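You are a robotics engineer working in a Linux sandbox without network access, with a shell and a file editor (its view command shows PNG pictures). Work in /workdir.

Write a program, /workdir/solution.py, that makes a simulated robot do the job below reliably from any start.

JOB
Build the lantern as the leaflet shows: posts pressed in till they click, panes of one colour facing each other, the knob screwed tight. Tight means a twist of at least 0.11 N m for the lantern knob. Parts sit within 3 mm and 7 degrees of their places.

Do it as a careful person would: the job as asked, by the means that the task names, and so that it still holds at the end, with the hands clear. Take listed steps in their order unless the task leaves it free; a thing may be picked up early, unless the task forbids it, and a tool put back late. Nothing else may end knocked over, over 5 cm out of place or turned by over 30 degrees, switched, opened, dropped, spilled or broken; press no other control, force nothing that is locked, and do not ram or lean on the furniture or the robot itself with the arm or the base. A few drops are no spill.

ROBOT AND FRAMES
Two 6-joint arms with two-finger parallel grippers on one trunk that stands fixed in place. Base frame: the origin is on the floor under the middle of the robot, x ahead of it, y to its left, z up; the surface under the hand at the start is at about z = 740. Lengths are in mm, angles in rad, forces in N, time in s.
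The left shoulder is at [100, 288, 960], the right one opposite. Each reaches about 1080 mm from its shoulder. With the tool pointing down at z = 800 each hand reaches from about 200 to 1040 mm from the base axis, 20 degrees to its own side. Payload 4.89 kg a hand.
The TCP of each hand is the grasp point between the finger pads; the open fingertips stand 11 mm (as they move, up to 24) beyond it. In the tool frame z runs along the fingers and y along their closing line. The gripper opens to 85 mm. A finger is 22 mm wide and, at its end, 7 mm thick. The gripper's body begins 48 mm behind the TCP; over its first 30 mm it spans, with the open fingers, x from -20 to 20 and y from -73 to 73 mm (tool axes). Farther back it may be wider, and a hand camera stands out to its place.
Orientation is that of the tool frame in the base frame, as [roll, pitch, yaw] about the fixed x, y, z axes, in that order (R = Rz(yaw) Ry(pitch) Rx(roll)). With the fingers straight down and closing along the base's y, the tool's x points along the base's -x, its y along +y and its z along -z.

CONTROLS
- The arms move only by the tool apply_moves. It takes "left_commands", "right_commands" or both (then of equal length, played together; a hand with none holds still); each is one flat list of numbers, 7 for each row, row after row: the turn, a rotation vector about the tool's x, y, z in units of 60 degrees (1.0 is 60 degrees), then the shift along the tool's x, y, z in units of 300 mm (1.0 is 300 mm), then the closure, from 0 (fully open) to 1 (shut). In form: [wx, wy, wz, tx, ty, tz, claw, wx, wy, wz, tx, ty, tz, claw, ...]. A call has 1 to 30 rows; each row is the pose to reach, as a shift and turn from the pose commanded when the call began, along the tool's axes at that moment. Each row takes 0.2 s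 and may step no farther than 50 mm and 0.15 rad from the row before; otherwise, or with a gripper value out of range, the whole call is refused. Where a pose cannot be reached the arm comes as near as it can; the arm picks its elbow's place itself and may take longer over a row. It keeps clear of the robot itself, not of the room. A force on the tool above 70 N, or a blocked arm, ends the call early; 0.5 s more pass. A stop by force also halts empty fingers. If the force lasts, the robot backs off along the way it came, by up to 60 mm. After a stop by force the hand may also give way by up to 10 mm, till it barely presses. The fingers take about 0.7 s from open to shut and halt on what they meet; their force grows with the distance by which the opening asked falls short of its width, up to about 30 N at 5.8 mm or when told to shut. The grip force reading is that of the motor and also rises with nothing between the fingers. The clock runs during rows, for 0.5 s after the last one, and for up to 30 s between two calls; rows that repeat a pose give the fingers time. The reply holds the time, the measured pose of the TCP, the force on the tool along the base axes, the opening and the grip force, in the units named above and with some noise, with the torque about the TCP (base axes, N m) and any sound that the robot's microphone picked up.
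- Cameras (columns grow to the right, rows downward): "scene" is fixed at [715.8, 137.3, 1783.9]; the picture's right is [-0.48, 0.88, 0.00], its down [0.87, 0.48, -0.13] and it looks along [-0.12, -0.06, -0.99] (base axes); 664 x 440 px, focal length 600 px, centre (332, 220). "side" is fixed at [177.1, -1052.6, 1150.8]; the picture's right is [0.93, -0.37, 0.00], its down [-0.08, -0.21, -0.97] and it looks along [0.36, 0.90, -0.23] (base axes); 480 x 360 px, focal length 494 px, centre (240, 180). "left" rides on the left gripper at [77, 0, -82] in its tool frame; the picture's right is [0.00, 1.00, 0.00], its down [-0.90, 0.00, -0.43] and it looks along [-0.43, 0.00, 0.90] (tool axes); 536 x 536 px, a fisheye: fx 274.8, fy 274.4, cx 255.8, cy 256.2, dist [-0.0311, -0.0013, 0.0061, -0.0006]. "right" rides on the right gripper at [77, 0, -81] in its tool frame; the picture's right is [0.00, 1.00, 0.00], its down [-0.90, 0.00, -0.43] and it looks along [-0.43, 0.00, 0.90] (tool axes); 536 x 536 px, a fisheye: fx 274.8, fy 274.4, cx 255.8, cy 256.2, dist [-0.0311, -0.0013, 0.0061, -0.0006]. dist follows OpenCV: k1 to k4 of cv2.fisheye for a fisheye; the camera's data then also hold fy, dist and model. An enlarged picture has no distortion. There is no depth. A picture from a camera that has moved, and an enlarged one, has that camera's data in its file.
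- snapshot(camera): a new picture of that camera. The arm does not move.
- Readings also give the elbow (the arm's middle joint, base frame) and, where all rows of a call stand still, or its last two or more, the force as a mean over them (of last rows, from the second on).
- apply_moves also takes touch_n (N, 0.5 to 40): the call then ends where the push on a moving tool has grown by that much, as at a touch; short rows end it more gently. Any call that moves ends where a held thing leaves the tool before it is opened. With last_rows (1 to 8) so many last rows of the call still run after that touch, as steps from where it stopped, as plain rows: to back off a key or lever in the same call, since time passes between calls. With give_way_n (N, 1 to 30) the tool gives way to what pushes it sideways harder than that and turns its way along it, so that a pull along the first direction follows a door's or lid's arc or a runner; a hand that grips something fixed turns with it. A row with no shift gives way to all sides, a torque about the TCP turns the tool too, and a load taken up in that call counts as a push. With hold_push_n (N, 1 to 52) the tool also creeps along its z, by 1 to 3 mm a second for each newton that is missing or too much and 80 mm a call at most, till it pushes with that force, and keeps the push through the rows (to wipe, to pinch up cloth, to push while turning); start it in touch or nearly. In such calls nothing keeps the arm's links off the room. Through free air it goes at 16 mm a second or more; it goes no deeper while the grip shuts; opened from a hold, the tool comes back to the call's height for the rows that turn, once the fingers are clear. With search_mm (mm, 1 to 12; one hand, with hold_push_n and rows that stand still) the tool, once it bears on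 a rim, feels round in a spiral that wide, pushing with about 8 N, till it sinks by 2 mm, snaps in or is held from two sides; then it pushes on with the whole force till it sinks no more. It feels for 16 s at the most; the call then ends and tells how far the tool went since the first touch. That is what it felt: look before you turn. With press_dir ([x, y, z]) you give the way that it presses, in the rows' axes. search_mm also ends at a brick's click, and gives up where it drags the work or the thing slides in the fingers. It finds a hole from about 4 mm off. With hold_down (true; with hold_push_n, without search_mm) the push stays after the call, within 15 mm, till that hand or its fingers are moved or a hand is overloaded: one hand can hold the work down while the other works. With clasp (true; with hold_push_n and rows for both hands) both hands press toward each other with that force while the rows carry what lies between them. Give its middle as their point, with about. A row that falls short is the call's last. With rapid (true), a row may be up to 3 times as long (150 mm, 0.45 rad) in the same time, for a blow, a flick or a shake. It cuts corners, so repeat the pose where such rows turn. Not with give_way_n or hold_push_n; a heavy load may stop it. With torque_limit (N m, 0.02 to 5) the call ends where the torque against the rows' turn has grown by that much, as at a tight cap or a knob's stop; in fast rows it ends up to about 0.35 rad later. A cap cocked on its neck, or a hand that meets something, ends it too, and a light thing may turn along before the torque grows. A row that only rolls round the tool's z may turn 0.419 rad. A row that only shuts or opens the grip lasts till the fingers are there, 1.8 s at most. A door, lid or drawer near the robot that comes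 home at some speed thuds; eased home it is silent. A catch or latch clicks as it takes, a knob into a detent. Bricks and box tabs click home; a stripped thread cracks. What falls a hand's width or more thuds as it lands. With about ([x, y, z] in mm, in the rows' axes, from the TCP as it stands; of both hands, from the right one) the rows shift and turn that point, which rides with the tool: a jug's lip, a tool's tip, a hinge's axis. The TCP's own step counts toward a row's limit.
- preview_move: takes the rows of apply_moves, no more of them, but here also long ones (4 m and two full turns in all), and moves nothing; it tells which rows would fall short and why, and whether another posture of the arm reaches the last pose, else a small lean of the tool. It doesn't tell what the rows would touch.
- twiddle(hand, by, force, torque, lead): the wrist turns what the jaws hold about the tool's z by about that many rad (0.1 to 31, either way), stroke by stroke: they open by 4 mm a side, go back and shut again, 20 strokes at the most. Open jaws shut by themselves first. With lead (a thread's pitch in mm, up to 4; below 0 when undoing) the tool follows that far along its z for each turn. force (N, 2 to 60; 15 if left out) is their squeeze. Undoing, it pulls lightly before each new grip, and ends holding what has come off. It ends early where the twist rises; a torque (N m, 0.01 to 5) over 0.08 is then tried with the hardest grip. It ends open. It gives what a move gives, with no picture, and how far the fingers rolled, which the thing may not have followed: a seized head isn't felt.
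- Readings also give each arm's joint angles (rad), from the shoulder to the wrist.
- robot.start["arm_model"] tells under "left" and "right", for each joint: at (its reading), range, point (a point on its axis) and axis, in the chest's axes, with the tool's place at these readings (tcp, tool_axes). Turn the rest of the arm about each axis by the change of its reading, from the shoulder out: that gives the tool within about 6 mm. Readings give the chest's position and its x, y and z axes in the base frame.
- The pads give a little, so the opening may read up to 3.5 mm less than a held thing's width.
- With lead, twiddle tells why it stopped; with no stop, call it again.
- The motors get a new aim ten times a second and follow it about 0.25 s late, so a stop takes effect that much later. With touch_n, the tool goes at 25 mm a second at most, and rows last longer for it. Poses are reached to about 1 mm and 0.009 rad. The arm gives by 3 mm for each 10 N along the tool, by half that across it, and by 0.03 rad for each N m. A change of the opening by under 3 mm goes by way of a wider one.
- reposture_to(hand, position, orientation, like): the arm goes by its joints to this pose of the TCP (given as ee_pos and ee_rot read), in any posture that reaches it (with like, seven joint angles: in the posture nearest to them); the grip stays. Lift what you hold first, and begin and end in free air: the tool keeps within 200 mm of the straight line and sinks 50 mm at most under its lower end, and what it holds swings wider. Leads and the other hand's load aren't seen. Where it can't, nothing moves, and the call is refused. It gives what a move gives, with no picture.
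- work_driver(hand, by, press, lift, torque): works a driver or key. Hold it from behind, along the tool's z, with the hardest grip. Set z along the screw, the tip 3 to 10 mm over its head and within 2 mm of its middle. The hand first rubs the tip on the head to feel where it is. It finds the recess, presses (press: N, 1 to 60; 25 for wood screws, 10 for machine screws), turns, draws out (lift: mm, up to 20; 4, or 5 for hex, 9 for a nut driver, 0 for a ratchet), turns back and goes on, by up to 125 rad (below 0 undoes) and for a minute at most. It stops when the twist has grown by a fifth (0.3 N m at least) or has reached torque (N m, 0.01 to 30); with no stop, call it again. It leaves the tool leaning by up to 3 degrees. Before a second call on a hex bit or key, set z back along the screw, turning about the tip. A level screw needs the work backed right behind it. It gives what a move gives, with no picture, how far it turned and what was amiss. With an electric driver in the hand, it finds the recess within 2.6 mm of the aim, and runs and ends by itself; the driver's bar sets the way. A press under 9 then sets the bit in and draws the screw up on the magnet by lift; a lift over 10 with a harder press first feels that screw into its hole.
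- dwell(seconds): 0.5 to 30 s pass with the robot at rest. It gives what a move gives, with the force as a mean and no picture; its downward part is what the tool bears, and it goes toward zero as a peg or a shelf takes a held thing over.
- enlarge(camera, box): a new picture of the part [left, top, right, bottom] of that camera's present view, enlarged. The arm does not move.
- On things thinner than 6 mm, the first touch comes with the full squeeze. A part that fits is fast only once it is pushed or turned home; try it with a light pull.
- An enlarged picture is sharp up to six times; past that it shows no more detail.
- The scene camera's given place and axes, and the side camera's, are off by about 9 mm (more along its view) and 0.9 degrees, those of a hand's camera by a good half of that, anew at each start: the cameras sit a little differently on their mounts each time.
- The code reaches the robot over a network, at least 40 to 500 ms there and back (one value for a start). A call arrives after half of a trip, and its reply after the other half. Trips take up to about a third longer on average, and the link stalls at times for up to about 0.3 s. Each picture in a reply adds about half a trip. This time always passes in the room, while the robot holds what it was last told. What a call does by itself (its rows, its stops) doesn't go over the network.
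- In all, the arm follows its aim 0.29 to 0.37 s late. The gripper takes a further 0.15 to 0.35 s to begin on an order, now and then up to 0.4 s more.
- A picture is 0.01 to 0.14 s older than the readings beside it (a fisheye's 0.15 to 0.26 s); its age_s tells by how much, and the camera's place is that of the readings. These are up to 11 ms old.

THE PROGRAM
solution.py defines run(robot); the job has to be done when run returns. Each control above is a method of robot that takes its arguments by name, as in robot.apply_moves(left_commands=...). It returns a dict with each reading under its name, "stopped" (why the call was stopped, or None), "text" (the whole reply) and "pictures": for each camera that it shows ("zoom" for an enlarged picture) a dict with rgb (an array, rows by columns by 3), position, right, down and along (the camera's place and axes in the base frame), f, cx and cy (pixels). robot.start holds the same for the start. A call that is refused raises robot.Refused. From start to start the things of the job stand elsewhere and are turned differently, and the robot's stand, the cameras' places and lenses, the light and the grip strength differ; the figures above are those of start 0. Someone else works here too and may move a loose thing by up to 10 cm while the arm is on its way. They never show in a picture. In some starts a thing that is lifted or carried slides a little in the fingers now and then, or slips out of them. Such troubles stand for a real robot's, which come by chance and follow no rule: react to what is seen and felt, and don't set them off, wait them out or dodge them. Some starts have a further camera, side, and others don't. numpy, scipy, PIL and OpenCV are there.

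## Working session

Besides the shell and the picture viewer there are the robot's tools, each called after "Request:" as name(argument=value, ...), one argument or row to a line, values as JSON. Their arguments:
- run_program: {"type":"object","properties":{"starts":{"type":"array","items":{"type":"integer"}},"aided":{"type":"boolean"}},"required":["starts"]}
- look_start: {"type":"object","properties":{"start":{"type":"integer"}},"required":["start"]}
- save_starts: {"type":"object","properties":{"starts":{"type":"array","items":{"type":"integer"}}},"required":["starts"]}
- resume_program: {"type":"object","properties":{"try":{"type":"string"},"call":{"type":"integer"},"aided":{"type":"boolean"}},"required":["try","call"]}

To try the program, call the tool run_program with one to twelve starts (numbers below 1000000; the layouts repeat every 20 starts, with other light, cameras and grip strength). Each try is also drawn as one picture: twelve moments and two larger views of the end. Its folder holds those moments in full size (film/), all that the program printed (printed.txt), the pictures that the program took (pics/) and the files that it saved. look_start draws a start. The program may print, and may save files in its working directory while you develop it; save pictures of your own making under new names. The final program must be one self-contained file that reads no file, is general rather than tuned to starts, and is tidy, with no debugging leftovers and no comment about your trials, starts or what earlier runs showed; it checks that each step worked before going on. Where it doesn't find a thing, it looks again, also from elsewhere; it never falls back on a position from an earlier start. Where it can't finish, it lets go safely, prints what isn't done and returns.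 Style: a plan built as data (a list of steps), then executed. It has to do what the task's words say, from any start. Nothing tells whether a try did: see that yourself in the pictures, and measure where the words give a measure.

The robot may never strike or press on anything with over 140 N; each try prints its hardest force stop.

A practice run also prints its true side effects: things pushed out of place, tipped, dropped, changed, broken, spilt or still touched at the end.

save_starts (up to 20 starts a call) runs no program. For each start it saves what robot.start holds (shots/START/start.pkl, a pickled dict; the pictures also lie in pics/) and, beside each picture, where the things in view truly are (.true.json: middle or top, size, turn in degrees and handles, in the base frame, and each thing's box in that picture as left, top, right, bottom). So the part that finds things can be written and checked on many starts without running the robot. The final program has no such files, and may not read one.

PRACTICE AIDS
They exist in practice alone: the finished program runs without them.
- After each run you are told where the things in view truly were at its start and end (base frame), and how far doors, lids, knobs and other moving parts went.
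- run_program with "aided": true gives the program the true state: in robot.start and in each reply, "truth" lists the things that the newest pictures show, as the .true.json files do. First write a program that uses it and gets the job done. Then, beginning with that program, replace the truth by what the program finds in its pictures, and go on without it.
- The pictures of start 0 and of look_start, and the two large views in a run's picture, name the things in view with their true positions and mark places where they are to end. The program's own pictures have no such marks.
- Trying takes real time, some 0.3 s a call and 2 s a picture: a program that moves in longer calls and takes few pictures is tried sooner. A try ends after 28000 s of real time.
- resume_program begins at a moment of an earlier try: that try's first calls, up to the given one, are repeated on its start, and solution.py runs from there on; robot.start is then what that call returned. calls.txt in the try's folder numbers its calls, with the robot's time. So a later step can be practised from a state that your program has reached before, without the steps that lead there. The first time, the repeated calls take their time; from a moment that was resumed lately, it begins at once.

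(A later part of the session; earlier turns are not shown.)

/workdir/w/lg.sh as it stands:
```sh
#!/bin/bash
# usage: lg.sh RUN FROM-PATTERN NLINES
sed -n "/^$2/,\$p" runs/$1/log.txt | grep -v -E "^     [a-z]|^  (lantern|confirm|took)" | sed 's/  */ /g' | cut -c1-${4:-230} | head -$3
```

```bash
cd /workdir; cat src/e_builder.py
```

```text
# ---------------------------------------------------------------- building

def filling(part, pose):
    """Points that fill the part's bounding box, or its cylinder if it is round."""
    low, high = part.solid.min(0), part.solid.max(0)
    points = box(*(np.linspace(a, b, int((b - a) / 6) + 2) for a, b in zip(low, high)))
    if not part.period:
        points[:, :2] *= np.minimum(1, high[0] / (np.hypot(*points[:, :2].T) + 1e-9))[:, None]
    return pose(points)


def surroundings(part, pose, margin):
    """Points that enclose the part with a margin to its sides."""
    half = part.solid[:, :2].max(0) + margin
    return pose(box(half[0], half[1], (0, part.height)) if part.period else drum(half[0], (0, part.height)))


def slot_poses(part, rack):
    """The poses in which the part can stand in its rack."""
    rack = Pose(rack.p, spin(nearest(rack.yaw, np.pi)))
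    return [rack * Pose([x, 0, part.foot], spin(0 if part is POST else QUARTER)) for x in SLOTS]


class Builder:
    def __init__(self, robot):
        self.robot = robot
        self.hands = [Hand(robot, "left"), Hand(robot, "right")]
        self.hand = None
        self.base = None                                     # pose of the lantern's base
        self.built = []                                      # (part, its pose in the base's frame)
        self.sightings = {part: [] for part in LOOSE_PARTS}  # where each part may be, likeliest first
        self.homes = {}                                      # where each kind of part was last taken from
        self.racks = {}
        self.clutter = np.zeros((0, 3))                      # points on things that are no parts of the lantern

    # ---- getting about

    def use(self, hand):
        """Makes this the working hand and parks the other one."""
        if hand is not self.hand:
            self.hand = self.hands[hand is self.hands[0]]
            self.park()
            self.hand = hand
        return hand

    def park(self):
        side = max(self.hand.start[1], 360) if self.hand.sign > 0 else -400
        self.travel(Pose([480, side, TABLE + 330], pointing_down(0)))

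    def hand_for(self, source):
        """Puts the hand to work that best reaches both this point and the top of the lantern."""
        def strain(hand):
            points = source + 130 * UP, self.base.p + 280 * UP
            crossing = max(0, *(-hand.sign * p[1] - 170 for p in points))
            return max(hand.stretch(Pose(p, pointing_down(0))) for p in points) + 2 * crossing - 30 * (hand is self.hand)

        return self.use(min(self.hands, key=strain))

    def things(self, lantern=True):
        """All known things, each with its pose."""
        things = [*self.racks.items(), *((part, pose) for part, poses in self.sightings.items() for pose in poses)]
        if lantern and self.base:
            things += [(BASE, self.base)] + [(part, self.base * place) for part, place in self.built]
        return things

    def obstacles(self, but=None, lantern=True):
        """Points in all known things, without the loose part at the pose given."""
        return np.concatenate([self.clutter] + [filling(part, pose) for part, pose in self.things(lantern) if not (
            but and part in LOOSE_PARTS and apart(pose.p, but.p) < 15)])

    def travel(self, goal, rest=0):
        """Rises, crosses over everything on the way and comes down to the goal."""
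        hand, start = self.hand, self.hand.aim
        points = self.obstacles()
        way = (goal.p - start.p)[:2]
        share = np.clip((points - start.p)[:, :2] @ way / (way @ way + 1e-9), 0, 1)
        near = np.hypot(*((points - start.p)[:, :2] - np.outer(share, way)).T) < 140
        tallest = points[near, 2].max(initial=TABLE + 40) if self.racks else TABLE + 130
        level = tallest + (goal.p[2] - (goal * hand.hold)(hand.load.solid)[:, 2].min() + HOVER if hand.load else 55)
        speed = 30.0 if hand.load else 45.0
        legs = [(goal.at_height(max(level, goal.p[2])), speed), (goal, 25.0)]
        if start.p[2] < level - 3:
            legs[:0] = [(start.at_height(min(level, start.p[2] + 25)), 9.0), (start.at_height(level), 25.0)]
        hand.follow(legs, rest)
        if np.linalg.norm(hand.tool.p - goal.p) > 10:
            raise Trouble(f"the {hand.side} hand cannot reach {goal.p.round()}")

    def roomiest(self, tools, opening, obstacles):
        """The index of the tool pose with most room and an easy posture, and that room."""
        rooms = np.array([clearance(tool, opening, obstacles) for tool in tools])
        twists = np.array([abs(tool.yaw - self.hand.easy_yaw(tool.p)) for tool in tools])
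        leans = np.array([np.pi - tool.tilt for tool in tools])
        best = int(np.argmax(np.minimum(rooms, 18) - 5 * twists - 25 * leans - 99 * (twists > 2.0)))
        return best, rooms[best]

    # ---- finding things

    def lookout(self, x, y):
        """A whole picture from high above the working hand's half of the table."""
        self.travel(Pose([x, y * self.hand.sign, TABLE + 330], pointing_down(0)), REST)
        return self.hand.look()

    def scan(self, views, part):
        """Poses of the part anywhere on the table, each with its score, best first."""
        return search(views, part, Pose([560, 0, TABLE]), 420, 3.0, any_turn=True, count=5)

    def find_base(self):
        for spot in (spot for pair in LOOKOUTS for spot in pair):
            for hand in self.hands[::-1]:
                self.use(hand)
                pose, score = self.scan([self.lookout(*spot)], BASE)[0]
                if score > 0.45:
                    self.base = Pose(pose.p, spin(nearest(pose.yaw, QUARTER)))
                    return
        raise Trouble("the base is not in sight")

    def calibrate(self, hand):
        """Finds how the hand's camera really sits on its mount, from several views of the base."""
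        self.use(hand)
        sights = []
        for yaw, aside, height in CALIBRATION_VIEWS:
            spot = self.base.p + spin(yaw * hand.sign) @ [0.25 * height, aside * hand.sign, 26 + height]
            spot[1] = hand.sign * max(hand.sign * spot[1], -260)
            self.travel(hand.within_reach(Pose(spot, pointing_down(yaw * hand.sign))), REST)
            view = hand.look(surroundings(BASE, self.base, 25))
            pose, agreement = search([view], BASE, self.base, 30, 1.5, count=1)[0]
            if agreement < 0.15:
                self.find_base()
                raise Trouble("the base is not where it was seen")
            sights.append((view, BASE.edges))
        base, correction = self.base, Pose()
        for reach in (25, 6):
            cameras = [view.camera * correction for view, _ in sights]
            x, agreement = adjust(sights, lambda x: [camera.nudged(x[:6]).inverse() * base.nudged(x[6:])
                                                     for camera in cameras],
                                  [6, 6, 8, 0.015, 0.015, 0.015, 15, 15, 0, 0, 0, 0.05], reach)
            base, correction = base.nudged(x[6:]), correction.nudged(x[:6])
        if agreement < 0.65:
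            self.find_base()
            raise Trouble(f"the {hand.side} camera's views of the base disagree")
        hand.correction, self.base = hand.correction * correction, base

    def survey(self, kinds=KINDS, index=0, ruled_out=()):
        """Looks over the table with both hands and notes where the things of these kinds are."""
        views = []
        for hand in sorted(self.hands, key=lambda hand: hand is not self.hand):
            self.use(hand)
            views += [self.lookout(*spot) for spot in LOOKOUTS[index]]
        for kind in kinds:
            taken = [filling(part, pose) for part, pose in self.things() if kind not in (part, part.rack)]
            taken = np.concatenate(taken + [[pose.p] for pose in ruled_out])
            found = [(pose, score * (1 if np.hypot(*(taken - pose.p)[:, :2].T).min() > 10 else 0.3))
                     for pose, score in self.scan(views, kind)]
            pose, score = max(found, key=lambda result: result[1])
            for part in (part for part in LOOSE_PARTS if kind in (part, part.rack)):
                self.sightings[part] = [] if score < 0.15 else self.slots(views, part, pose) if part.rack else [pose]
            if kind not in LOOSE_PARTS and score >= 0.15:
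                self.racks[kind] = pose
        self.map_clutter(views)

    def slots(self, views, part, rack):
        """The places in the rack where the part may stand, those that show its colour first."""
        top = np.outer(np.linspace(-0.6, 0.6, 7), part.solid.max(0) * [1, 0, 0]) + 90 * UP

        def shows_colour(pose):
            return np.concatenate([[0], *(view.sample(part.edges[0].tint, pose(top)) for view in views)]).mean()

        return sorted(slot_poses(part, rack), key=lambda pose: -min(shows_colour(pose), 0.5))

    def map_clutter(self, views):
        """Notes the places that look like neither bare table nor a known thing."""
        known = [surroundings(part, pose, 8) for part, pose in self.things()]
        xs, ys = np.arange(220, 960, 6.0), np.arange(-560, 560, 6.0)
        odd, bare = np.zeros((2, len(xs), len(ys)), bool)
        for view in views:
            view = view.without(known)
            colours, seen = view.flat(view.rgb, xs, ys, TABLE + 10)
            plain = (np.ptp(colours, axis=2) < 0.2 * colours.max(2)) & (colours.max(2) > 0.5)
            odd, bare = odd | (seen > 0) & ~plain, bare | (seen > 0) & plain
        rows, columns = np.nonzero(odd & ~bare)
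        self.clutter = np.c_[xs[rows], ys[columns], np.full(len(rows), TABLE + 38)]

    def lantern_sights(self, view, with_load=True):
        """The edges of the lantern that are fit to measure it by, each with the view that masks what hides them."""
        hand, members = self.hand, [(BASE, Pose())] + self.built
        if hand.load and with_load:
            view = view.without([surroundings(hand.load, hand.tool * hand.hold, 2),
                                 surroundings(hand.load, (hand.tool * hand.hold).shifted(-12 * UP), 2)])
        parts = [part for part, _ in members]
        shown = members[parts.index(FRAME):] if FRAME in parts else [m for m in members if m[0] in (BASE, POST)]
        sights = []
        for part, place in shown:
            hiding = [surroundings(other, self.base * spot, 1.5 + 3 * (other is BASE)) for other, spot in members
                      if spot is not place and (spot.p[2] + other.height > place.p[2] + part.height + 1
                                                or other is BASE and part is FRAME)]
            sights.append((view.without(hiding), placed(pin(110, 119) if part is POST else part.edges, place)))
        return sights

    def lantern_window(self):
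        top = max([26] + [place.p[2] + part.height for part, place in self.built])
        low = 120 if any(part is FRAME for part, _ in self.built) else 20
        return self.base(np.r_[box(76, 76, (low, low + 20)), box(60, 60, (low, top))])

    def measure_lantern(self):
        """Updates the lantern's pose from here, searching wider if it has moved; tells how far it had."""
        before = self.base
        pose, agreement = fit(self.lantern_sights(self.hand.look(self.lantern_window())), before, [3, 3, 0, 0, 0, 0.04], 8)
        if agreement > 0.5:
            self.base = pose
            return apart(pose.p, before.p)
        for spot in (None, *LOOKOUTS[0], *LOOKOUTS[1]):
            view = self.lookout(*spot) if spot else self.hand.look()
            edges = [edge for _, edges in self.lantern_sights(view) for edge in edges]
            found = []
            for guess in candidates([view], edges, before.p, 150, before.yaw + np.arange(-11, 12) * 0.07, 2.5, 4):
                self.base = guess
                found.append(fit(self.lantern_sights(view), guess, [4, 4, 0, 0, 0, 0.05], 5))
            self.base, agreement = max(found, key=lambda result: result[1])
            if agreement > 0.45:
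                return 99.0
            self.base = before
        raise Trouble("the lantern is not in sight")

    # ---- picking up

    def beside_lantern(self, pose):
        return np.abs(self.base.inverse()(pose.p)[:2]).max() < 65 + 75

    def grasps(self, part, pose):
        """The ways to take the part, each as the part's pose turned by its symmetry and the tool's pose."""
        hand, options = self.hand, []
        for yaw in (pose.yaw + np.arange(0, 6.28, part.period)) if part.period else np.arange(-5, 6) * 0.35:
            turned = Pose(pose.p, spin(yaw))
            for lean in (0, 0.4, -0.4) if part is KNOB and self.beside_lantern(pose) else (0,):
                options.append((turned, turned * Pose([0, -hand.sign * part.bar, part.grip],
                                                      turn([0, lean, 0]) @ pointing_down(0))))
        return options

    def hover_over(self, part, guess):
        """Looks at the place from above; gives the part's pose and the grasp, or None if the part isn't there."""
        hand = self.hand
        for _ in range(3):
            options = self.grasps(part, guess)
            guess, grasp = options[self.roomiest([tool for _, tool in options], part.opening, self.obstacles(guess))[0]]
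            hand.opening = part.opening
            views = []
            for aside in (30, -30) if part.lean else (0,):
                self.travel(hand.within_reach(grasp.shifted(guess.R @ [0, aside, part.height - part.grip + 115])), REST)
                views.append(hand.look(surroundings(part, guess, 22)))
            pose, agreement = search(views, part, guess, 20, 1.0)[0]
            if agreement > 0.45:
                middle = Pose(pose([0, 0, part.grip]) - part.grip * UP, spin(pose.yaw))
                return pose, middle * guess.inverse() * grasp
            if part.rack:
                return None
            guess, agreement = search([hand.look()], part, guess, 130, 2.0, any_turn=True)[0]
            if agreement < 0.45 or apart(guess.p, self.base.p) < 70:
                return None
            self.sightings[part][:1] = [guess]
        return None

    def locate(self, part):
        """Finds the part and leaves the working hand above it; gives the part's pose and the grasp."""
        ruled_out = []
        for index in range(len(LOOKOUTS) + 1):
            while self.sightings[part]:
                guess = self.sightings[part][0]
                self.hand_for(guess.p)
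                found = self.hover_over(part, guess)
                if found:
                    self.sightings[part][0] = found[0]
                    return found
                self.sightings[part].pop(0)
                ruled_out += [] if part.rack else [guess]
            if index < len(LOOKOUTS):
                self.survey([part.rack or part], index, ruled_out)
        raise Lost(part, "is not in sight")

    def take(self, part):
        """Grips the part where it stands."""
        pose, grasp = self.locate(part)
        hand = self.hand
        hand.follow([(grasp.shifted(UP * (part.height - part.grip + 70)), 15.0)])
        if hand.feel(grasp.shifted(8 * UP), 6) or hand.feel(grasp, 6, REST):
            raise Trouble(f"the fingers met something on the way to the {part.name}")
        pose, agreement = fit([(hand.look(surroundings(part, pose, 5)), part.edges)], pose,
                              [not part.seen_edge_on, 1, 0, part.lean / 3, 0, 0.005 * bool(part.period)], 2.5)
        if agreement < 0.3:
            raise Trouble(f"the {part.name} is not between the fingers")
        hold, planned = hand.tool.inverse() * pose, grasp.inverse() * pose
        hold.p[1] = hand.sign * part.bar
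        if part is not HOOD:
            hold.R = turn([0, turn_of(planned.R @ pointing_down(0))[1], 0]) @ pointing_down(0)
        hand.close_on(part, hold, pose)
        self.homes[part] = pose

    def measure_hold(self):
        """Updates how the part sits in the fingers; it may have slid down between them."""
        hand, part = self.hand, self.hand.load
        if part.seen_edge_on:
            return
        pose = hand.tool * hand.hold
        view = hand.look(np.r_[surroundings(part, pose, 3), surroundings(part, pose.shifted(-15 * UP), 3)])
        pose, found = hand.tool * hand.hold, []
        spread = [0.4, 0.25, 5, 0.02 if part.bar else 0.003, 0.012, part.swivel * bool(part.period)]
        for slide in range(0, int(part.height - part.grip) + 22, 4):
            guess = pose.shifted(-slide * UP)
            seen, agreement = fit([(view, part.held_edges or part.edges)], guess, spread, 3,
                                  guess.inverse()(hand.tool.p))
            found.append((agreement - 0.003 * slide, seen))
        agreement, seen = max(found, key=lambda result: result[0])
        if agreement > 0.25:
            hand.hold = hand.tool.inverse() * seen

    # ---- putting down

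    def rise(self, part):
        """Takes the open hand up from the part, to where its camera sees it."""
        hand = self.hand
        hand.follow([(hand.aim.shifted(25 * UP), 8.0), (hand.aim.shifted(UP * (part.height - part.grip + 110)), 25.0)],
                    REST)

    def release(self):
        part, self.hand.load = self.hand.load, None
        self.hand.grip(part.opening)
        self.rise(part)

    def work_in(self, target, entry, slack, clicks=False):
        """Lowers the load from above to the target pose, working it in if it catches; tells whether it is home."""
        hand, part = self.hand, self.hand.load

        def proud():
            return (hand.tool * hand.hold).p[2] - target.p[2]

        def home():
            return "snap" in hand.sounds and proud() < 7 if clicks else proud() < slack

        goal, hand.sounds = target * hand.hold.inverse(), ""
        hand.follow([(goal.at_height(hand.aim.p[2] - 2), 10.0)])
        if not hand.feel(goal.shifted(UP * (entry + 5)), part.push):
            hand.feel(goal.shifted(-8 * UP), part.push)
        for radius in (1.5, 2.5):
            if not home():
                hand.follow([(hand.aim, 1.0)], 2)
                self.measure_hold()
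            if part.seen_edge_on and proud() > entry + 3:
                hand.hold = hand.tool.inverse() * (hand.tool * hand.hold).at_height(target.p[2] + entry)
            if home() or proud() > entry + 6:
                break
            middle = hand.aim
            hand.play([middle.shifted(spin(0.52 * k) @ [radius * min(1, k / 5), 0, 0]) for k in range(1, 25)]
                      + [middle] * 2, hold_push_n=0.7 * part.push, press_dir=list(-UP @ middle.R))
            if proud() > 1 or not home():
                hand.feel(hand.aim.shifted(-UP * (proud() + 8)), part.push)
        if home() or proud() < slack:
            return True
        hand.follow([(hand.aim.shifted(UP * max(5, entry + 12 - proud())), 8.0)])
        return False

    def set_down(self, pose):
        """Lowers the load by touch to this pose on the table or in its rack, and lets go."""
        hand, part = self.hand, self.hand.load
        entry = part.rack.height - part.foot if part.rack and pose.tilt < 1 else 0
        for aside in (0, 1.5, -1.5, 3, -3):
            self.travel((pose * hand.hold.inverse()).shifted(UP * (entry + HOVER)), REST)
            self.measure_hold()
            if self.work_in(pose * Pose([0, aside, 0]), entry, max(6, entry - 8)):
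                break
        self.release()

    def free_spot(self, here, room):
        """A place on the table near this pose with that much room around it, or as much as there is."""
        obstacles = np.unique(self.obstacles(here)[:, :2] // 4, axis=0) * 4 + 2
        spots = [spot for spot in box(np.arange(320, max(self.base.p[0], 560), 15), np.arange(-330, 330, 15), [TABLE])
                 if apart(spot, self.base.p) > 180 and self.hand.stretch(Pose(spot + 150 * UP, pointing_down(0))) < STRETCH]
        return max(spots, key=lambda spot: min(np.hypot(*(obstacles - spot[:2]).T).min(), room)
                   - 0.03 * apart(spot, here.p))[:2]

    def make_room(self, part):
        """Moves the part to a free place if it lies too near the lantern to be gripped once that is built."""
        if not self.beside_lantern(self.locate(part)[0]):
            return
        self.take(part)
        here = self.hand.source
        pose = Pose([*self.free_spot(here, 65), TABLE], here.R)
        self.set_down(pose)
        self.sightings[part] = [pose]

    def seat_options(self, part, place):
        """The part's place in the base's frame, turned by its symmetry so that the tool has most room."""
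        places = [Pose(place.p, place.R @ spin(yaw)) for yaw in np.arange(0, 6.28, part.period or QUARTER)]
        tools = [self.base * place * self.hand.hold.inverse() for place in places]
        return places[self.roomiest(tools, part.opening, self.obstacles(self.hand.source, lantern=False))[0]]

    def line_up(self, part, place):
        """Brings the load above its place and measures both."""
        hand = self.hand
        for _ in range(4):
            above = (self.base * place * hand.hold.inverse()).shifted(UP * (part.entry + HOVER))
            self.travel(above.shifted(above.R @ [0, 3.5 * hand.hold.p[1] * bool(part.bar), 0]), REST)
            if part.bar:
                moved = self.measure_lantern()
                self.travel(above, REST)
                self.measure_hold()
            else:
                self.measure_hold()
                moved = self.measure_lantern()
            if moved < 6:
                return
        raise Trouble("the lantern cannot be measured")

    def seat(self, part, place):
        """Takes the part and seats it; the fingers stay shut. Gives its place, turned as it was used."""
        self.take(part)
        place = self.seat_options(part, place)
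        for aside in (0, 0, 2, -2):
            self.line_up(part, place)
            if self.work_in(self.base * place * Pose([aside, 0, 0]), part.entry, part.slack, part.clicks):
                return place
        raise Trouble(f"the {part.name} does not go into its place")

    def confirm(self, part, place):
        """Checks in a picture that the released part sits in its place."""
        hand = self.hand
        for poses in self.sightings.values():
            poses[:] = [pose for pose in poses if apart(pose.p, hand.source.p) > 15]
        self.built.append((part, place))
        self.measure_lantern()
        expected = self.base * place
        seen, agreement = fit([(hand.look(surroundings(part, expected, 8)), part.edges)], expected,
                              [2, 2, 0, 0, 0, 0.02 * bool(part.period)], 3)
        if agreement < 0.25 or apart(seen.p, expected.p) > 2.5:
            self.built.pop()
            raise Trouble(f"the {part.name} does not sit in its place")

    def insert(self, part, place):
        place = self.seat(part, place)
        self.release()
        self.confirm(part, place)

    def run_down(self):
        """Spins the knob some turns and brings the open hand back to mid range; tells whether it met resistance."""
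        hand = self.hand
        hand.read(self.robot.twiddle(hand=hand.side, by=31, lead=PITCH, torque=0.08))
        stopped = bool(hand.stopped)
        hand.resume(hand.tool)
        hand.opening = KNOB.opening
        hand.roll(hand.wrist - 1.0, 0.35)
        return stopped

    def tighten(self):
        """Turns the knob in small steps, pressing the lantern onto the table; tells whether it is then tight."""
        hand = self.hand
        hand.grip(0)
        if hand.width < KNOB.width - 4:
            raise Trouble("the knob is not between the fingers")
        hand.play([hand.aim.shifted(-2.9 * UP)] * 2)
        step = 0.04
        for _ in range(8):
            hand.roll(step, 0.03)
            twist = hand.twist()
            if twist > TIGHT + 0.05:
                break
            step = min((TIGHT + 0.07 - twist) / 0.6, 0.15)
        hand.play([hand.aim.shifted(2.9 * UP)] * 2)
        hand.grip(KNOB.opening)
        return twist > TIGHT + 0.02

    def screw_on(self, part, place):
        """Sets the knob on the stud and turns it until the wrist feels that it is tight."""
        self.make_room(part)
        self.seat(part, place.shifted(THREAD * UP))
        self.hand.load = None
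        if not any(self.run_down() and self.tighten() for _ in range(6)):
            raise Trouble("the knob does not get tight")
        self.rise(part)
        self.confirm(part, place)

    def back_off(self):
        """Leaves the working hand empty and raised; a part that it holds goes back to where it came from."""
        hand = self.hand
        if hand.load:
            self.set_down(hand.source)
        else:
            hand.grip(max(hand.opening, hand.width + 12) if hand.width < 70 else 85)
            hand.follow([(hand.aim.at_height(max(hand.aim.p[2], TABLE + 240)), 12.0)])

    def withdraw(self):
        for hand in self.hands:
            self.hand = hand
            self.park()
```

```bash
cd /workdir; cat src/d_hand.py src/g_plan.py
```

```text
# ---------------------------------------------------------------- one arm with its camera

def gripper_solids(width):
    """Convex pieces of the gripper in the tool frame: first those that its camera sees, then the others."""
    tip = np.sqrt(57.15 ** 2 - (width / 2 - 5) ** 2) - 33.15
    seen = [box(20, 20, (-70, -47))]
    for side in (-1, 1):
        inner = side * width / 2
        seen.append(box(12, (inner, inner + side * 10), (tip + 1, tip - 40)))
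        seen.append(np.r_[box(15, (inner + side * 4, inner + side * 26), (tip - 38, tip - 50)),
                          box(20, (side * 8, side * (56 + 0.2 * width)), (-65, -80))])
    return seen, [box((-54, -20), 13, (-82, -120)), box((65, 98), 13, (-79, -115)), drum(39, (-100, -200)),
                  drum(65, (-200, -300))]


@lru_cache
def gripper_faces(width):
    return [np.unique(ConvexHull(solid).equations.round(4), axis=0) for solids in gripper_solids(width) for solid in solids]


def clearance(tool, opening, obstacles):
    """The least gap between the gripper in this pose and the points of obstacles."""
    points = tool.inverse()(obstacles)
    points = points[np.hypot(points[:, 0], points[:, 1]) < 130]
    return min(float((points @ faces[:, :3].T + faces[:, 3]).max(1).min(initial=99.0)) for faces in gripper_faces(opening))


class Hand:
    def __init__(self, robot, side):
        self.robot, self.side, self.sign = robot, side, 1 if side == "left" else -1
        self.sounds = ""
        self.read(robot.start)
        self.start = self.tool.p
        self.shoulder = np.add(robot.start["chest position"], robot.start["arm_model"][side]["point"][0])
        self.aim, self.doubt, self.opening = self.tool, np.full(3, 0.5), 85.0
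        self.lens = robot.start["pictures"][side]
        self.mount = self.tool.inverse() * camera_pose(self.lens)
        self.correction = Pose()
        first = View(self.lens, camera_pose(self.lens), 1.0)
        colours, seen = first.flat(first.rgb, np.arange(330, 760, 8.0), np.arange(-450, 450, 8.0), TABLE)
        colours = colours[seen > 0]
        self.white = np.median(colours[colours.sum(1) > 0.8 * np.median(colours.sum(1))], axis=0)
        self.load, self.hold, self.source = None, None, None  # the part held, its pose in the tool, where it was

    def read(self, reply):
        def reading(name):
            return np.array(reply[f"{self.side}_{name}"], float)

        self.tool = Pose(reading("ee_pos"), Rotation.from_euler("xyz", reading("ee_rot")).as_matrix())
        self.width, self.torque = float(reading("gripper_width")), reading("ft_torque")
        self.wrist = self.sign * reading("joint angles")[-1]
        self.stopped, self.text = reply.get("stopped"), reply.get("text", "")
        self.sounds += "".join(row for row in self.text.splitlines() if row.startswith("heard"))

    def play(self, poses, **options):
        """Runs one call through the poses and keeps track of the commanded pose, to which rows refer."""
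        back, rows = self.aim.inverse(), []
        for pose in poses:
            step = back * pose
            rows += [*turn_of(step.R) / (np.pi / 3), *step.p / 300, 1 - self.opening / 85]
        path = [self.aim, *poses]
        self.read(self.robot.apply_moves(**{f"{self.side}_commands": [float(v) for v in rows]}, **options))
        end = poses[-1]
        if self.stopped or "hold_push_n" in options or np.linalg.norm(self.tool.p - end.p) > 6:
            self.resume(min(path[::-1], key=lambda pose: apart(pose.p, self.tool.p)))
        elif np.linalg.norm(end.p - self.aim.p) > 3:
            gain = self.doubt / (self.doubt + (0.25 if "touch_n" in options else 3.0))
            self.aim = Pose(end.p + gain * (self.tool.p - end.p), end.R @ turn(0.1 * turn_of(end.R.T @ self.tool.R)))
            self.doubt = (1 - gain) * self.doubt + 0.02
        else:
            self.aim = end

    def resume(self, expected):
        """After a call that ended by itself, takes the commanded pose from the expected and the measured one."""
        if apart(expected.p, self.tool.p) < 3 and np.linalg.norm(turn_of(expected.R.T @ self.tool.R)) < 0.03:
            self.aim, self.doubt = expected.at_height(self.tool.p[2]), self.doubt + [0.1, 0.1, 4.0]
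        else:
            self.aim, self.doubt = self.tool, np.full(3, 4.0)

    def follow(self, legs, rest=0, **options):
        """Moves straight through each (pose, mm per row) in turn, then rests for so many rows."""
        poses, here = [], self.aim
        for goal, step in legs:
            poses += waypoints(here, goal, step)
            here = goal
        poses += [here] * rest
        while poses:
            size = len(poses) if len(poses) <= 30 else min(30, len(poses) - rest - 1)
            if np.linalg.norm(poses[0].p - self.aim.p) > 49.5:
                raise Trouble(f"the {self.side} hand fell short of its path")
            self.play(poses[:size], **options)
            poses = [] if self.stopped else poses[size:]
        if self.load and self.width < max(1.2, self.load.width - 5):
            part, self.load = self.load, None
            raise Lost(part, "slipped out of the fingers")
        if self.stopped and not options:
            raise Trouble(f"the {self.side} hand was stopped on its way")

    def feel(self, goal, force, rest=0):
        """Moves slowly to the goal; tells whether it touched something on the way."""
        self.follow([(goal, 5.0)], rest, touch_n=force)
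        return bool(self.stopped)

    def grip(self, opening):
        self.opening = opening
        self.play([self.aim])

    def close_on(self, part, hold, source):
        opening = self.opening
        self.grip(0)
        if not max(1.2, part.width - 4) < self.width < part.width + 2.5:
            self.grip(opening)
            raise Trouble(f"the fingers did not close on the {part.name}")
        self.load, self.hold, self.source = part, hold, source

    def roll(self, angle, step, **options):
        """Turns the tool about its own axis, clockwise as seen from behind."""
        count = int(abs(angle) / step) + 1
        self.play([self.aim * Pose(R=spin(angle * k / count)) for k in range(1, count + 1)], **options)

    def twist(self):
        """The torque that the wrist bears about the vertical, as a mean of some readings."""
        torques = []
        for _ in range(5):
            self.read(self.robot.dwell(seconds=0.5))
            torques.append(self.torque[2])
        return float(np.mean(torques))

    def look(self, points=None):
        """A view of these world points, enlarged, or else the camera's whole picture."""
        for _ in range(3):
            expected = self.tool * self.mount
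            if points is None:
                picture = self.robot.snapshot(camera=self.side)["pictures"][self.side]
            else:
                uv = np.clip(pixels(self.lens, (expected * self.correction).inverse()(points)), 0, 536)
                size = np.clip(np.ptp(uv, axis=0).max(), 60, 400)
                corner = np.clip((uv.min(0) + uv.max(0) - size) / 2, 0, 536 - size)
                window = [int(v) for v in (*corner, *(corner + size))]
                picture = self.robot.enlarge(camera=self.side, box=window)["pictures"]["zoom"]
            camera = camera_pose(picture)
            self.tool = camera * self.mount.inverse()
            if np.linalg.norm(camera.p - expected.p) < 0.35:
                break
        view = View(picture, camera * self.correction, self.white)
        return view.without([self.tool(solid) for solid in gripper_solids(self.width)[0]])

    def stretch(self, tool):
        """How far the arm is extended with the tool in this pose."""
        wrist = tool([0, 0, -WRIST]) - self.shoulder
        return float(np.hypot(np.sqrt(max(wrist[:2] @ wrist[:2] - 134 ** 2, 0)) - 100, wrist[2]))

    def wrist_joints(self, tool):
        """The middles of the wrist's joints with the tool in this pose; the last is the end of the forearm."""
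        wrist = tool([0, 0, -WRIST])
        pan = np.arctan2(*(wrist - self.shoulder)[1::-1]) + self.sign * np.arcsin(min(1, 134 / apart(wrist, self.shoulder)))
        left = spin(pan)[:, 1]
        link = np.cross(tool.R[:, 2], left)
        bend = wrist - 100 * link / np.linalg.norm(link)
        return np.array([wrist, bend, bend + 127 * self.sign * left])

    def within_reach(self, tool):
        """This pose, drawn level toward the shoulder as far as needed."""
        while self.stretch(tool) > STRETCH:
            tool = tool.shifted(0.01 * (self.shoulder - tool.p) * [1, 1, 0])
        return tool

    def easy_yaw(self, point):
        return 0.4 * np.arctan2(point[1] - self.shoulder[1], point[0] - self.shoulder[0])


# ---------------------------------------------------------------- the plan

def place(x, y, z, yaw=0.0):
    return Pose([x, y, z], spin(yaw))


def make_plan(builder):
    """The steps as (what is done, action, arguments), in the leaflet's order."""
    left, right = builder.hands
    return [
        ("find the base", builder.find_base, ()),
        ("tune the right camera", builder.calibrate, (right,)),
        ("tune the left camera", builder.calibrate, (left,)),
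        ("find the parts", builder.survey, ()),
        ("lay the knob within reach", builder.make_room, (KNOB,)),
        ("set the dish into the ring", builder.insert, (DISH, place(0, 0, 26))),
        ("stand the candle in the dish", builder.insert, (CANDLE, place(0, 0, 30))),
        ("press in the first post", builder.insert, (POST, place(48, -48, 16))),
        ("press in the second post", builder.insert, (POST, place(48, 48, 16))),
        ("press in the third post", builder.insert, (POST, place(-48, -48, 16))),
        ("press in the fourth post", builder.insert, (POST, place(-48, 48, 16))),
        ("slide in the first orange pane", builder.insert, (ORANGE, place(48, 0, 26, QUARTER))),
        ("slide in the second orange pane, facing it", builder.insert, (ORANGE, place(-48, 0, 26, QUARTER))),
        ("slide in the first green pane", builder.insert, (GREEN, place(0, -48, 26))),
        ("slide in the second green pane, facing it", builder.insert, (GREEN, place(0, 48, 26))),
        ("lay the frame on the posts", builder.insert, (FRAME, place(0, 0, 126))),
        ("set the hood into the frame", builder.insert, (HOOD, place(0, 0, 131))),
        ("screw the knob tight", builder.screw_on, (KNOB, place(0, 0, 179))),
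    ]


def carry_out(builder, title, action, arguments):
    """Tries one step a few times; tells whether it is done."""
    for _ in range(TRIES):
        try:
            action(*arguments)
            return True
        except (Trouble, builder.robot.Refused) as trouble:
            print(f"{title}: {trouble}")
            try:
                builder.back_off()
                if isinstance(trouble, Lost) and trouble.part in TUMBLES and trouble.part in builder.homes:
                    Rescue(builder, trouble.part).run()
            except (Trouble, builder.robot.Refused) as further:
                print(f"{title}: {further}")
    return False


def run(robot):
    builder = Builder(robot)
    plan = make_plan(builder)
    while plan and carry_out(builder, *plan[0]):
        plan.pop(0)
    carry_out(builder, "take the hands away", builder.withdraw, ())
    print("Not done: " + "; ".join(step[0] for step in plan) if plan else "The lantern is built.")
```

```bash
cd /workdir; w/lg.sh 031_start87 "screw the knob" 70 250; cat runs/031_start87/printed.txt | tail -20
```

```text
screw the knob tight (#316 t=496.7)
 look left v90 q0.93 [477.6 -247.7 740.0 y-20.1] 
 look left v91 q0.95 [477.6 -247.8 740.0 y-20.1] 
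 #328 515.6 apply_moves [478.4, -248.5, 961.5] F [1.2, 0.2, 0.4] w 0.1 ['stopped in row 12 (left hand): the held thing left the tool; the commanded pose is now the measured ']
!! screw the knob tight: the knob slipped out of the fingers
 look right v94 q0.37 MISS [477.8 -247.7 740.0 y-20.1]
 search r70 v97 | q0.23 [ 479. -219. 754.] t180
 search r170 v100 | q0.30 [ 476. -220. 754.] t90
 search r70 v103 | q0.25 [ 477. -221. 754.] t90
 carry #357 cost 3.7 open 43 tip 0.00 at [ 5. 0. 19.] tool [484.4 -209.3 767.8 y58.4] lean 0.77 -> [477.8 -247.7 740.0 y-140.1] tilt 0.00 tool [466.8 -256.9 768.1 y39.9]
 hold v105 q0.39 [10.85 -0.00 30.5 r[ -69.9 -0. -165.9]] 
 #370 591.6 apply_moves [466.7, -256.8, 770.5] F [-0.4, -0.1, 0.0] w 27.1 ['touch']
 lowered True [-0.2 0.1 1.5] 
 look right v106 q0.94 [483.0 -243.4 740.0 y-0.0] 
 rescue over # 374
 look right v107 q0.93 [482.8 -243.7 740.0 y-0.0] 
 look right v108 q0.94 [483.0 -243.4 740.0 y-0.0] 
 #386 620.0 apply_moves [346.8, 209.9, 1013.8] F [0.3, 0.7, -0.1] w 0.2 ['heard: thud, thud, thud, thud', 'stopped in row 30 (right hand): the held thing left the tool; the commanded pose is now the measured']
!! screw the knob tight: the knob slipped out of the fingers
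 #387 621.5 apply_moves [347.5, 208.3, 1014.0] F [0.2, 0.2, -0.5] w 12.3 ['heard: thud']
 look right v111 q0.00 MISS [483.3 -243.9 740.0 y-0.0]
 search r70 v114
 search r170 v117
 search r170 v120
 rescue over # 416
 look left v122 q0.00 MISS [483.0 -243.4 740.0 y-0.0]
 survey v126 
 survey v130 
 survey v134 
!! screw the knob tight: the knob is not in sight
 look right v136 q0.00 MISS [483.3 -243.9 740.0 y-0.0]
 search r70 v139
 search r170 v142
 search r170 v145
 rescue over # 481
 survey v149 
 survey v153 
 survey v157 
!! screw the knob tight: the knob is not in sight
 look right v159 q0.00 MISS [483.3 -243.9 740.0 y-0.0]
 search r70 v162
 search r170 v165
 search r170 v168
 rescue over # 542
take the hands away (#542 t=867.3)
!! Not done: screw the knob tight
screw the knob tight: the knob slipped out of the fingers
screw the knob tight: the knob slipped out of the fingers
screw the knob tight: the knob is not in sight
screw the knob tight: the knob is not in sight
Not done: screw the knob tight
```

```bash
cd /workdir; ls runs/031_start87; sed -n '378,392p' runs/031_start87/calls.txt | cut -c1-250; grep -H "slipped" runs/0[12]*/printed.txt runs/03*/printed.txt | cut -c1-150 | tail -60
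```

```text
calls.txt
film
film.png
log.txt
pics
printed.txt
solution.py
views.pkl
378 605.1 s enlarge
379 605.2 s enlarge
380 606.8 s apply_moves
381 609.8 s apply_moves
382 611.9 s apply_moves
383 612.0 s enlarge
384 612.0 s enlarge
385 613.4 s apply_moves
386 620.0 s apply_moves
387 621.5 s apply_moves
388 622.3 s apply_moves
389 627.2 s apply_moves
390 627.3 s enlarge
391 627.4 s enlarge
392 627.5 s snapshot
runs/028_start3/printed.txt:slide in the first green pane: the green pane slipped out of the fingers
runs/028_start3/printed.txt:slide in the second green pane, facing it: the green pane slipped out of the fingers
runs/028_start4/printed.txt:slide in the first orange pane: the orange pane slipped out of the fingers
runs/028_start4/printed.txt:slide in the second orange pane, facing it: the orange pane slipped out of the fingers
runs/028_start6/printed.txt:slide in the first orange pane: the orange pane slipped out of the fingers
runs/028_start6/printed.txt:slide in the second orange pane, facing it: the orange pane slipped out of the fingers
runs/028_start8/printed.txt:slide in the first orange pane: the orange pane slipped out of the fingers
runs/028_start8/printed.txt:slide in the second orange pane, facing it: the orange pane slipped out of the fingers
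runs/028_start9/printed.txt:slide in the first orange pane: the orange pane slipped out of the fingers
runs/028_start9/printed.txt:slide in the second orange pane, facing it: the orange pane slipped out of the fingers
runs/028_start9/printed.txt:slide in the first green pane: the green pane slipped out of the fingers
runs/029_start0/printed.txt:slide in the first orange pane: the orange pane slipped out of the fingers
runs/029_start11/printed.txt:slide in the first orange pane: the orange pane slipped out of the fingers
runs/029_start11/printed.txt:slide in the second orange pane, facing it: the orange pane slipped out of the fingers
runs/029_start17/printed.txt:slide in the first orange pane: the orange pane slipped out of the fingers
runs/029_start17/printed.txt:slide in the second orange pane, facing it: the orange pane slipped out of the fingers
runs/029_start17/printed.txt:slide in the first green pane: the green pane slipped out of the fingers
runs/029_start4/printed.txt:slide in the first orange pane: the orange pane slipped out of the fingers
runs/029_start4/printed.txt:slide in the second orange pane, facing it: the orange pane slipped out of the fingers
runs/029_start4/printed.txt:slide in the first green pane: the green pane slipped out of the fingers
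runs/029_start6/printed.txt:slide in the first orange pane: the orange pane slipped out of the fingers
runs/029_start6/printed.txt:slide in the second orange pane, facing it: the orange pane slipped out of the fingers
runs/029_start8/printed.txt:slide in the first orange pane: the orange pane slipped out of the fingers
runs/029_start8/printed.txt:slide in the second orange pane, facing it: the orange pane slipped out of the fingers
runs/029_start8/printed.txt:slide in the first green pane: the green pane slipped out of the fingers
runs/029_start8/printed.txt:slide in the second green pane, facing it: the green pane slipped out of the fingers
runs/030_start10/printed.txt:set the dish into the ring: the dish slipped out of the fingers
runs/030_start10/printed.txt:stand the candle in the dish: the candle slipped out of the fingers
runs/030_start12/printed.txt:set the dish into the ring: the dish slipped out of the fingers
runs/030_start12/printed.txt:stand the candle in the dish: the candle slipped out of the fingers
runs/030_start12/printed.txt:press in the first post: the post slipped out of the fingers
runs/030_start12/printed.txt:press in the second post: the post slipped out of the fingers
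runs/030_start12/printed.txt:press in the third post: the post slipped out of the fingers
runs/030_start12/printed.txt:press in the fourth post: the post slipped out of the fingers
runs/030_start13/printed.txt:set the dish into the ring: the dish slipped out of the fingers
runs/030_start13/printed.txt:stand the candle in the dish: the candle slipped out of the fingers
runs/030_start13/printed.txt:press in the first post: the post slipped out of the fingers
runs/030_start13/printed.txt:press in the second post: the post slipped out of the fingers
runs/030_start13/printed.txt:press in the third post: the post slipped out of the fingers
runs/030_start15/printed.txt:set the dish into the ring: the dish slipped out of the fingers
runs/030_start15/printed.txt:stand the candle in the dish: the candle slipped out of the fingers
runs/030_start15/printed.txt:press in the first post: the post slipped out of the fingers
runs/030_start15/printed.txt:press in the second post: the post slipped out of the fingers
runs/030_start15/printed.txt:press in the third post: the post slipped out of the fingers
runs/030_start15/printed.txt:standing up the post: the post slipped out of the fingers
runs/030_start2/printed.txt:set the dish into the ring: the dish slipped out of the fingers
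runs/030_start2/printed.txt:stand the candle in the dish: the candle slipped out of the fingers
runs/030_start2/printed.txt:press in the first post: the post slipped out of the fingers
runs/030_start2/printed.txt:standing up the post: the post slipped out of the fingers
runs/030_start2/printed.txt:press in the second post: the post slipped out of the fingers
runs/030_start2/printed.txt:press in the third post: the post slipped out of the fingers
runs/030_start2/printed.txt:press in the fourth post: the post slipped out of the fingers
runs/030_start5/printed.txt:set the dish into the ring: the dish slipped out of the fingers
runs/030_start5/printed.txt:stand the candle in the dish: the candle slipped out of the fingers
runs/030_start5/printed.txt:press in the first post: the post slipped out of the fingers
runs/030_start5/printed.txt:press in the second post: the post slipped out of the fingers
runs/030_start5/printed.txt:press in the third post: the post slipped out of the fingers
runs/031_start87/printed.txt:screw the knob tight: the knob slipped out of the fingers
runs/031_start87/printed.txt:screw the knob tight: the knob slipped out of the fingers
runs/031_start95/printed.txt:lay the frame on the posts: the frame slipped out of the fingers
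```

```bash
cd /workdir; w/lg.sh 031_start91 "screw the knob" 50 250; echo; w/lg.sh 031_start93 "screw the knob" 50 250
```

```text
screw the knob tight (#279 t=500.2)
 look left v89 q0.93 [397.8 -82.5 740.0 y-20.1] 
 look left v90 q0.93 [397.9 -82.6 740.0 y-20.1] 
!! screw the knob tight: the knob is not between the fingers
 look left v94 q0.92 [410.2 -137.3 740.0 y-20.1] 
 look left v95 q0.94 [410.7 -137.2 740.0 y-20.1] 
 hold v97 q0.70 [-0.37 -0.12 32.0 r[ 0. -0. -0.]] 
 #309 549.2 apply_moves [653.0, 42.8, 957.3] F [0.4, -0.2, 1.3] w 26.8 ['touch']
 lowered True [ 1. -0.1 0.3] 
 #310 twiddle [652.3, 43.3, 955.0] [3.136, -0.007, 0.201] T [0.0, 0.02, -0.03] w 40.5 18.675 ['fingers rolled: 18.675', 'strokes: 7']
 #312 twiddle [652.6, 43.4, 953.5] [3.133, 0.0, 1.544] T [0.01, -0.02, 0.02] w 40.5 18.431 ['fingers rolled: 18.431', 'strokes: 8', 'stopped: the twist at the wrist rose to the torque asked for']
 twist 0.048 wrist 0.96 [652.8 43.4 952.5] F [-0.9, -1.1, 3.9] w 27.0 
 twist 0.136 wrist 0.81 [652.9 43.6 952.4] F [2.3, -1.7, 4.0] w 26.6 
 twist 0.166 wrist 0.73 [652.7 43.7 952.4] F [2.7, -3.4, 3.2] w 26.6 
take the hands away (#342 t=728.0)
!! The lantern is built.

screw the knob tight (#306 t=491.4)
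 look right v89 q0.95 [540.0 -214.2 740.0 y-0.0] 
 look right v90 q0.95 [540.0 -214.2 740.0 y-0.0] 
!! screw the knob tight: the knob is not between the fingers
 look right v94 q0.94 [503.2 -282.4 740.0 y-0.0] 
 look right v95 q0.95 [502.7 -282.8 740.0 y-0.0] 
 hold v97 q0.84 [-0.47 -0.23 32.8 r[ 0. -0. -0.]] 
 #342 540.6 apply_moves [731.2, -0.7, 958.2] F [-0.5, 0.1, -0.1] w 26.5 ['touch']
 lowered True [0.6 0.1 0.4] 
 #343 twiddle [730.6, -0.6, 956.1] [3.131, 0.0, 0.831] T [-0.01, 0.0, 0.02] w 38.9 18.326 ['fingers rolled: 18.326', 'strokes: 7']
 #345 twiddle [730.4, -0.4, 955.5] [3.14, 0.009, 1.976] T [0.0, -0.02, 0.02] w 39.7 18.413 ['fingers rolled: 18.413', 'strokes: 8', 'stopped: the twist at the wrist rose to the torque asked for']
 twist 0.038 wrist 0.96 [730.3 -0.5 955. ] F [-0.2, -0.2, 5.1] w 26.8 
 twist 0.146 wrist 0.81 [730.3 -0.6 954.5] F [0.1, 0.5, 3.2] w 26.2 
 twist 0.180 wrist 0.76 [730.4 -0.6 954.4] F [-0.9, 0.2, 3.8] w 26.2 
take the hands away (#375 t=718.7)
!! The lantern is built.
```

```bash
cd /workdir; grep -H "slipped" runs/00*/printed.txt runs/01*/printed.txt runs/020*/printed.txt runs/021*/printed.txt 2>/dev/null | cut -c1-150 | head -60; ls runs | sed 's/_.*//' | sort | uniq -c | tr '\n' ' '
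```

```text
runs/015_start42/printed.txt:press in the fourth post: the post slipped out of the fingers
runs/019_start44/printed.txt:screw the knob tight: the knob slipped out of the fingers
runs/019_start46/printed.txt:screw the knob tight: the knob slipped out of the fingers
runs/019_start50/printed.txt:screw the knob tight: the knob slipped out of the fingers
runs/019_start54/printed.txt:screw the knob tight: the knob slipped out of the fingers
runs/019_start55/printed.txt:screw the knob tight: the knob slipped out of the fingers
runs/019_start59/printed.txt:screw the knob tight: the knob slipped out of the fingers
runs/020_start64/printed.txt:slide in the second green pane, facing it: the green pane slipped out of the fingers
runs/020_start71/printed.txt:lay the frame on the posts: the frame slipped out of the fingers
runs/020_start71/printed.txt:set the hood into the frame: the hood slipped out of the fingers
      1 002       1 003       1 004       1 005       2 006      12 007       2 008       1 009       1 010       2 011       2 012       9 013       9 014       2 015       8 016       1 017       1 018      12 019      12 020      10 021      12 022       4 023       6 024       6 025       6 026       1 027       6 028       6 029       6 030      12 031 
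```

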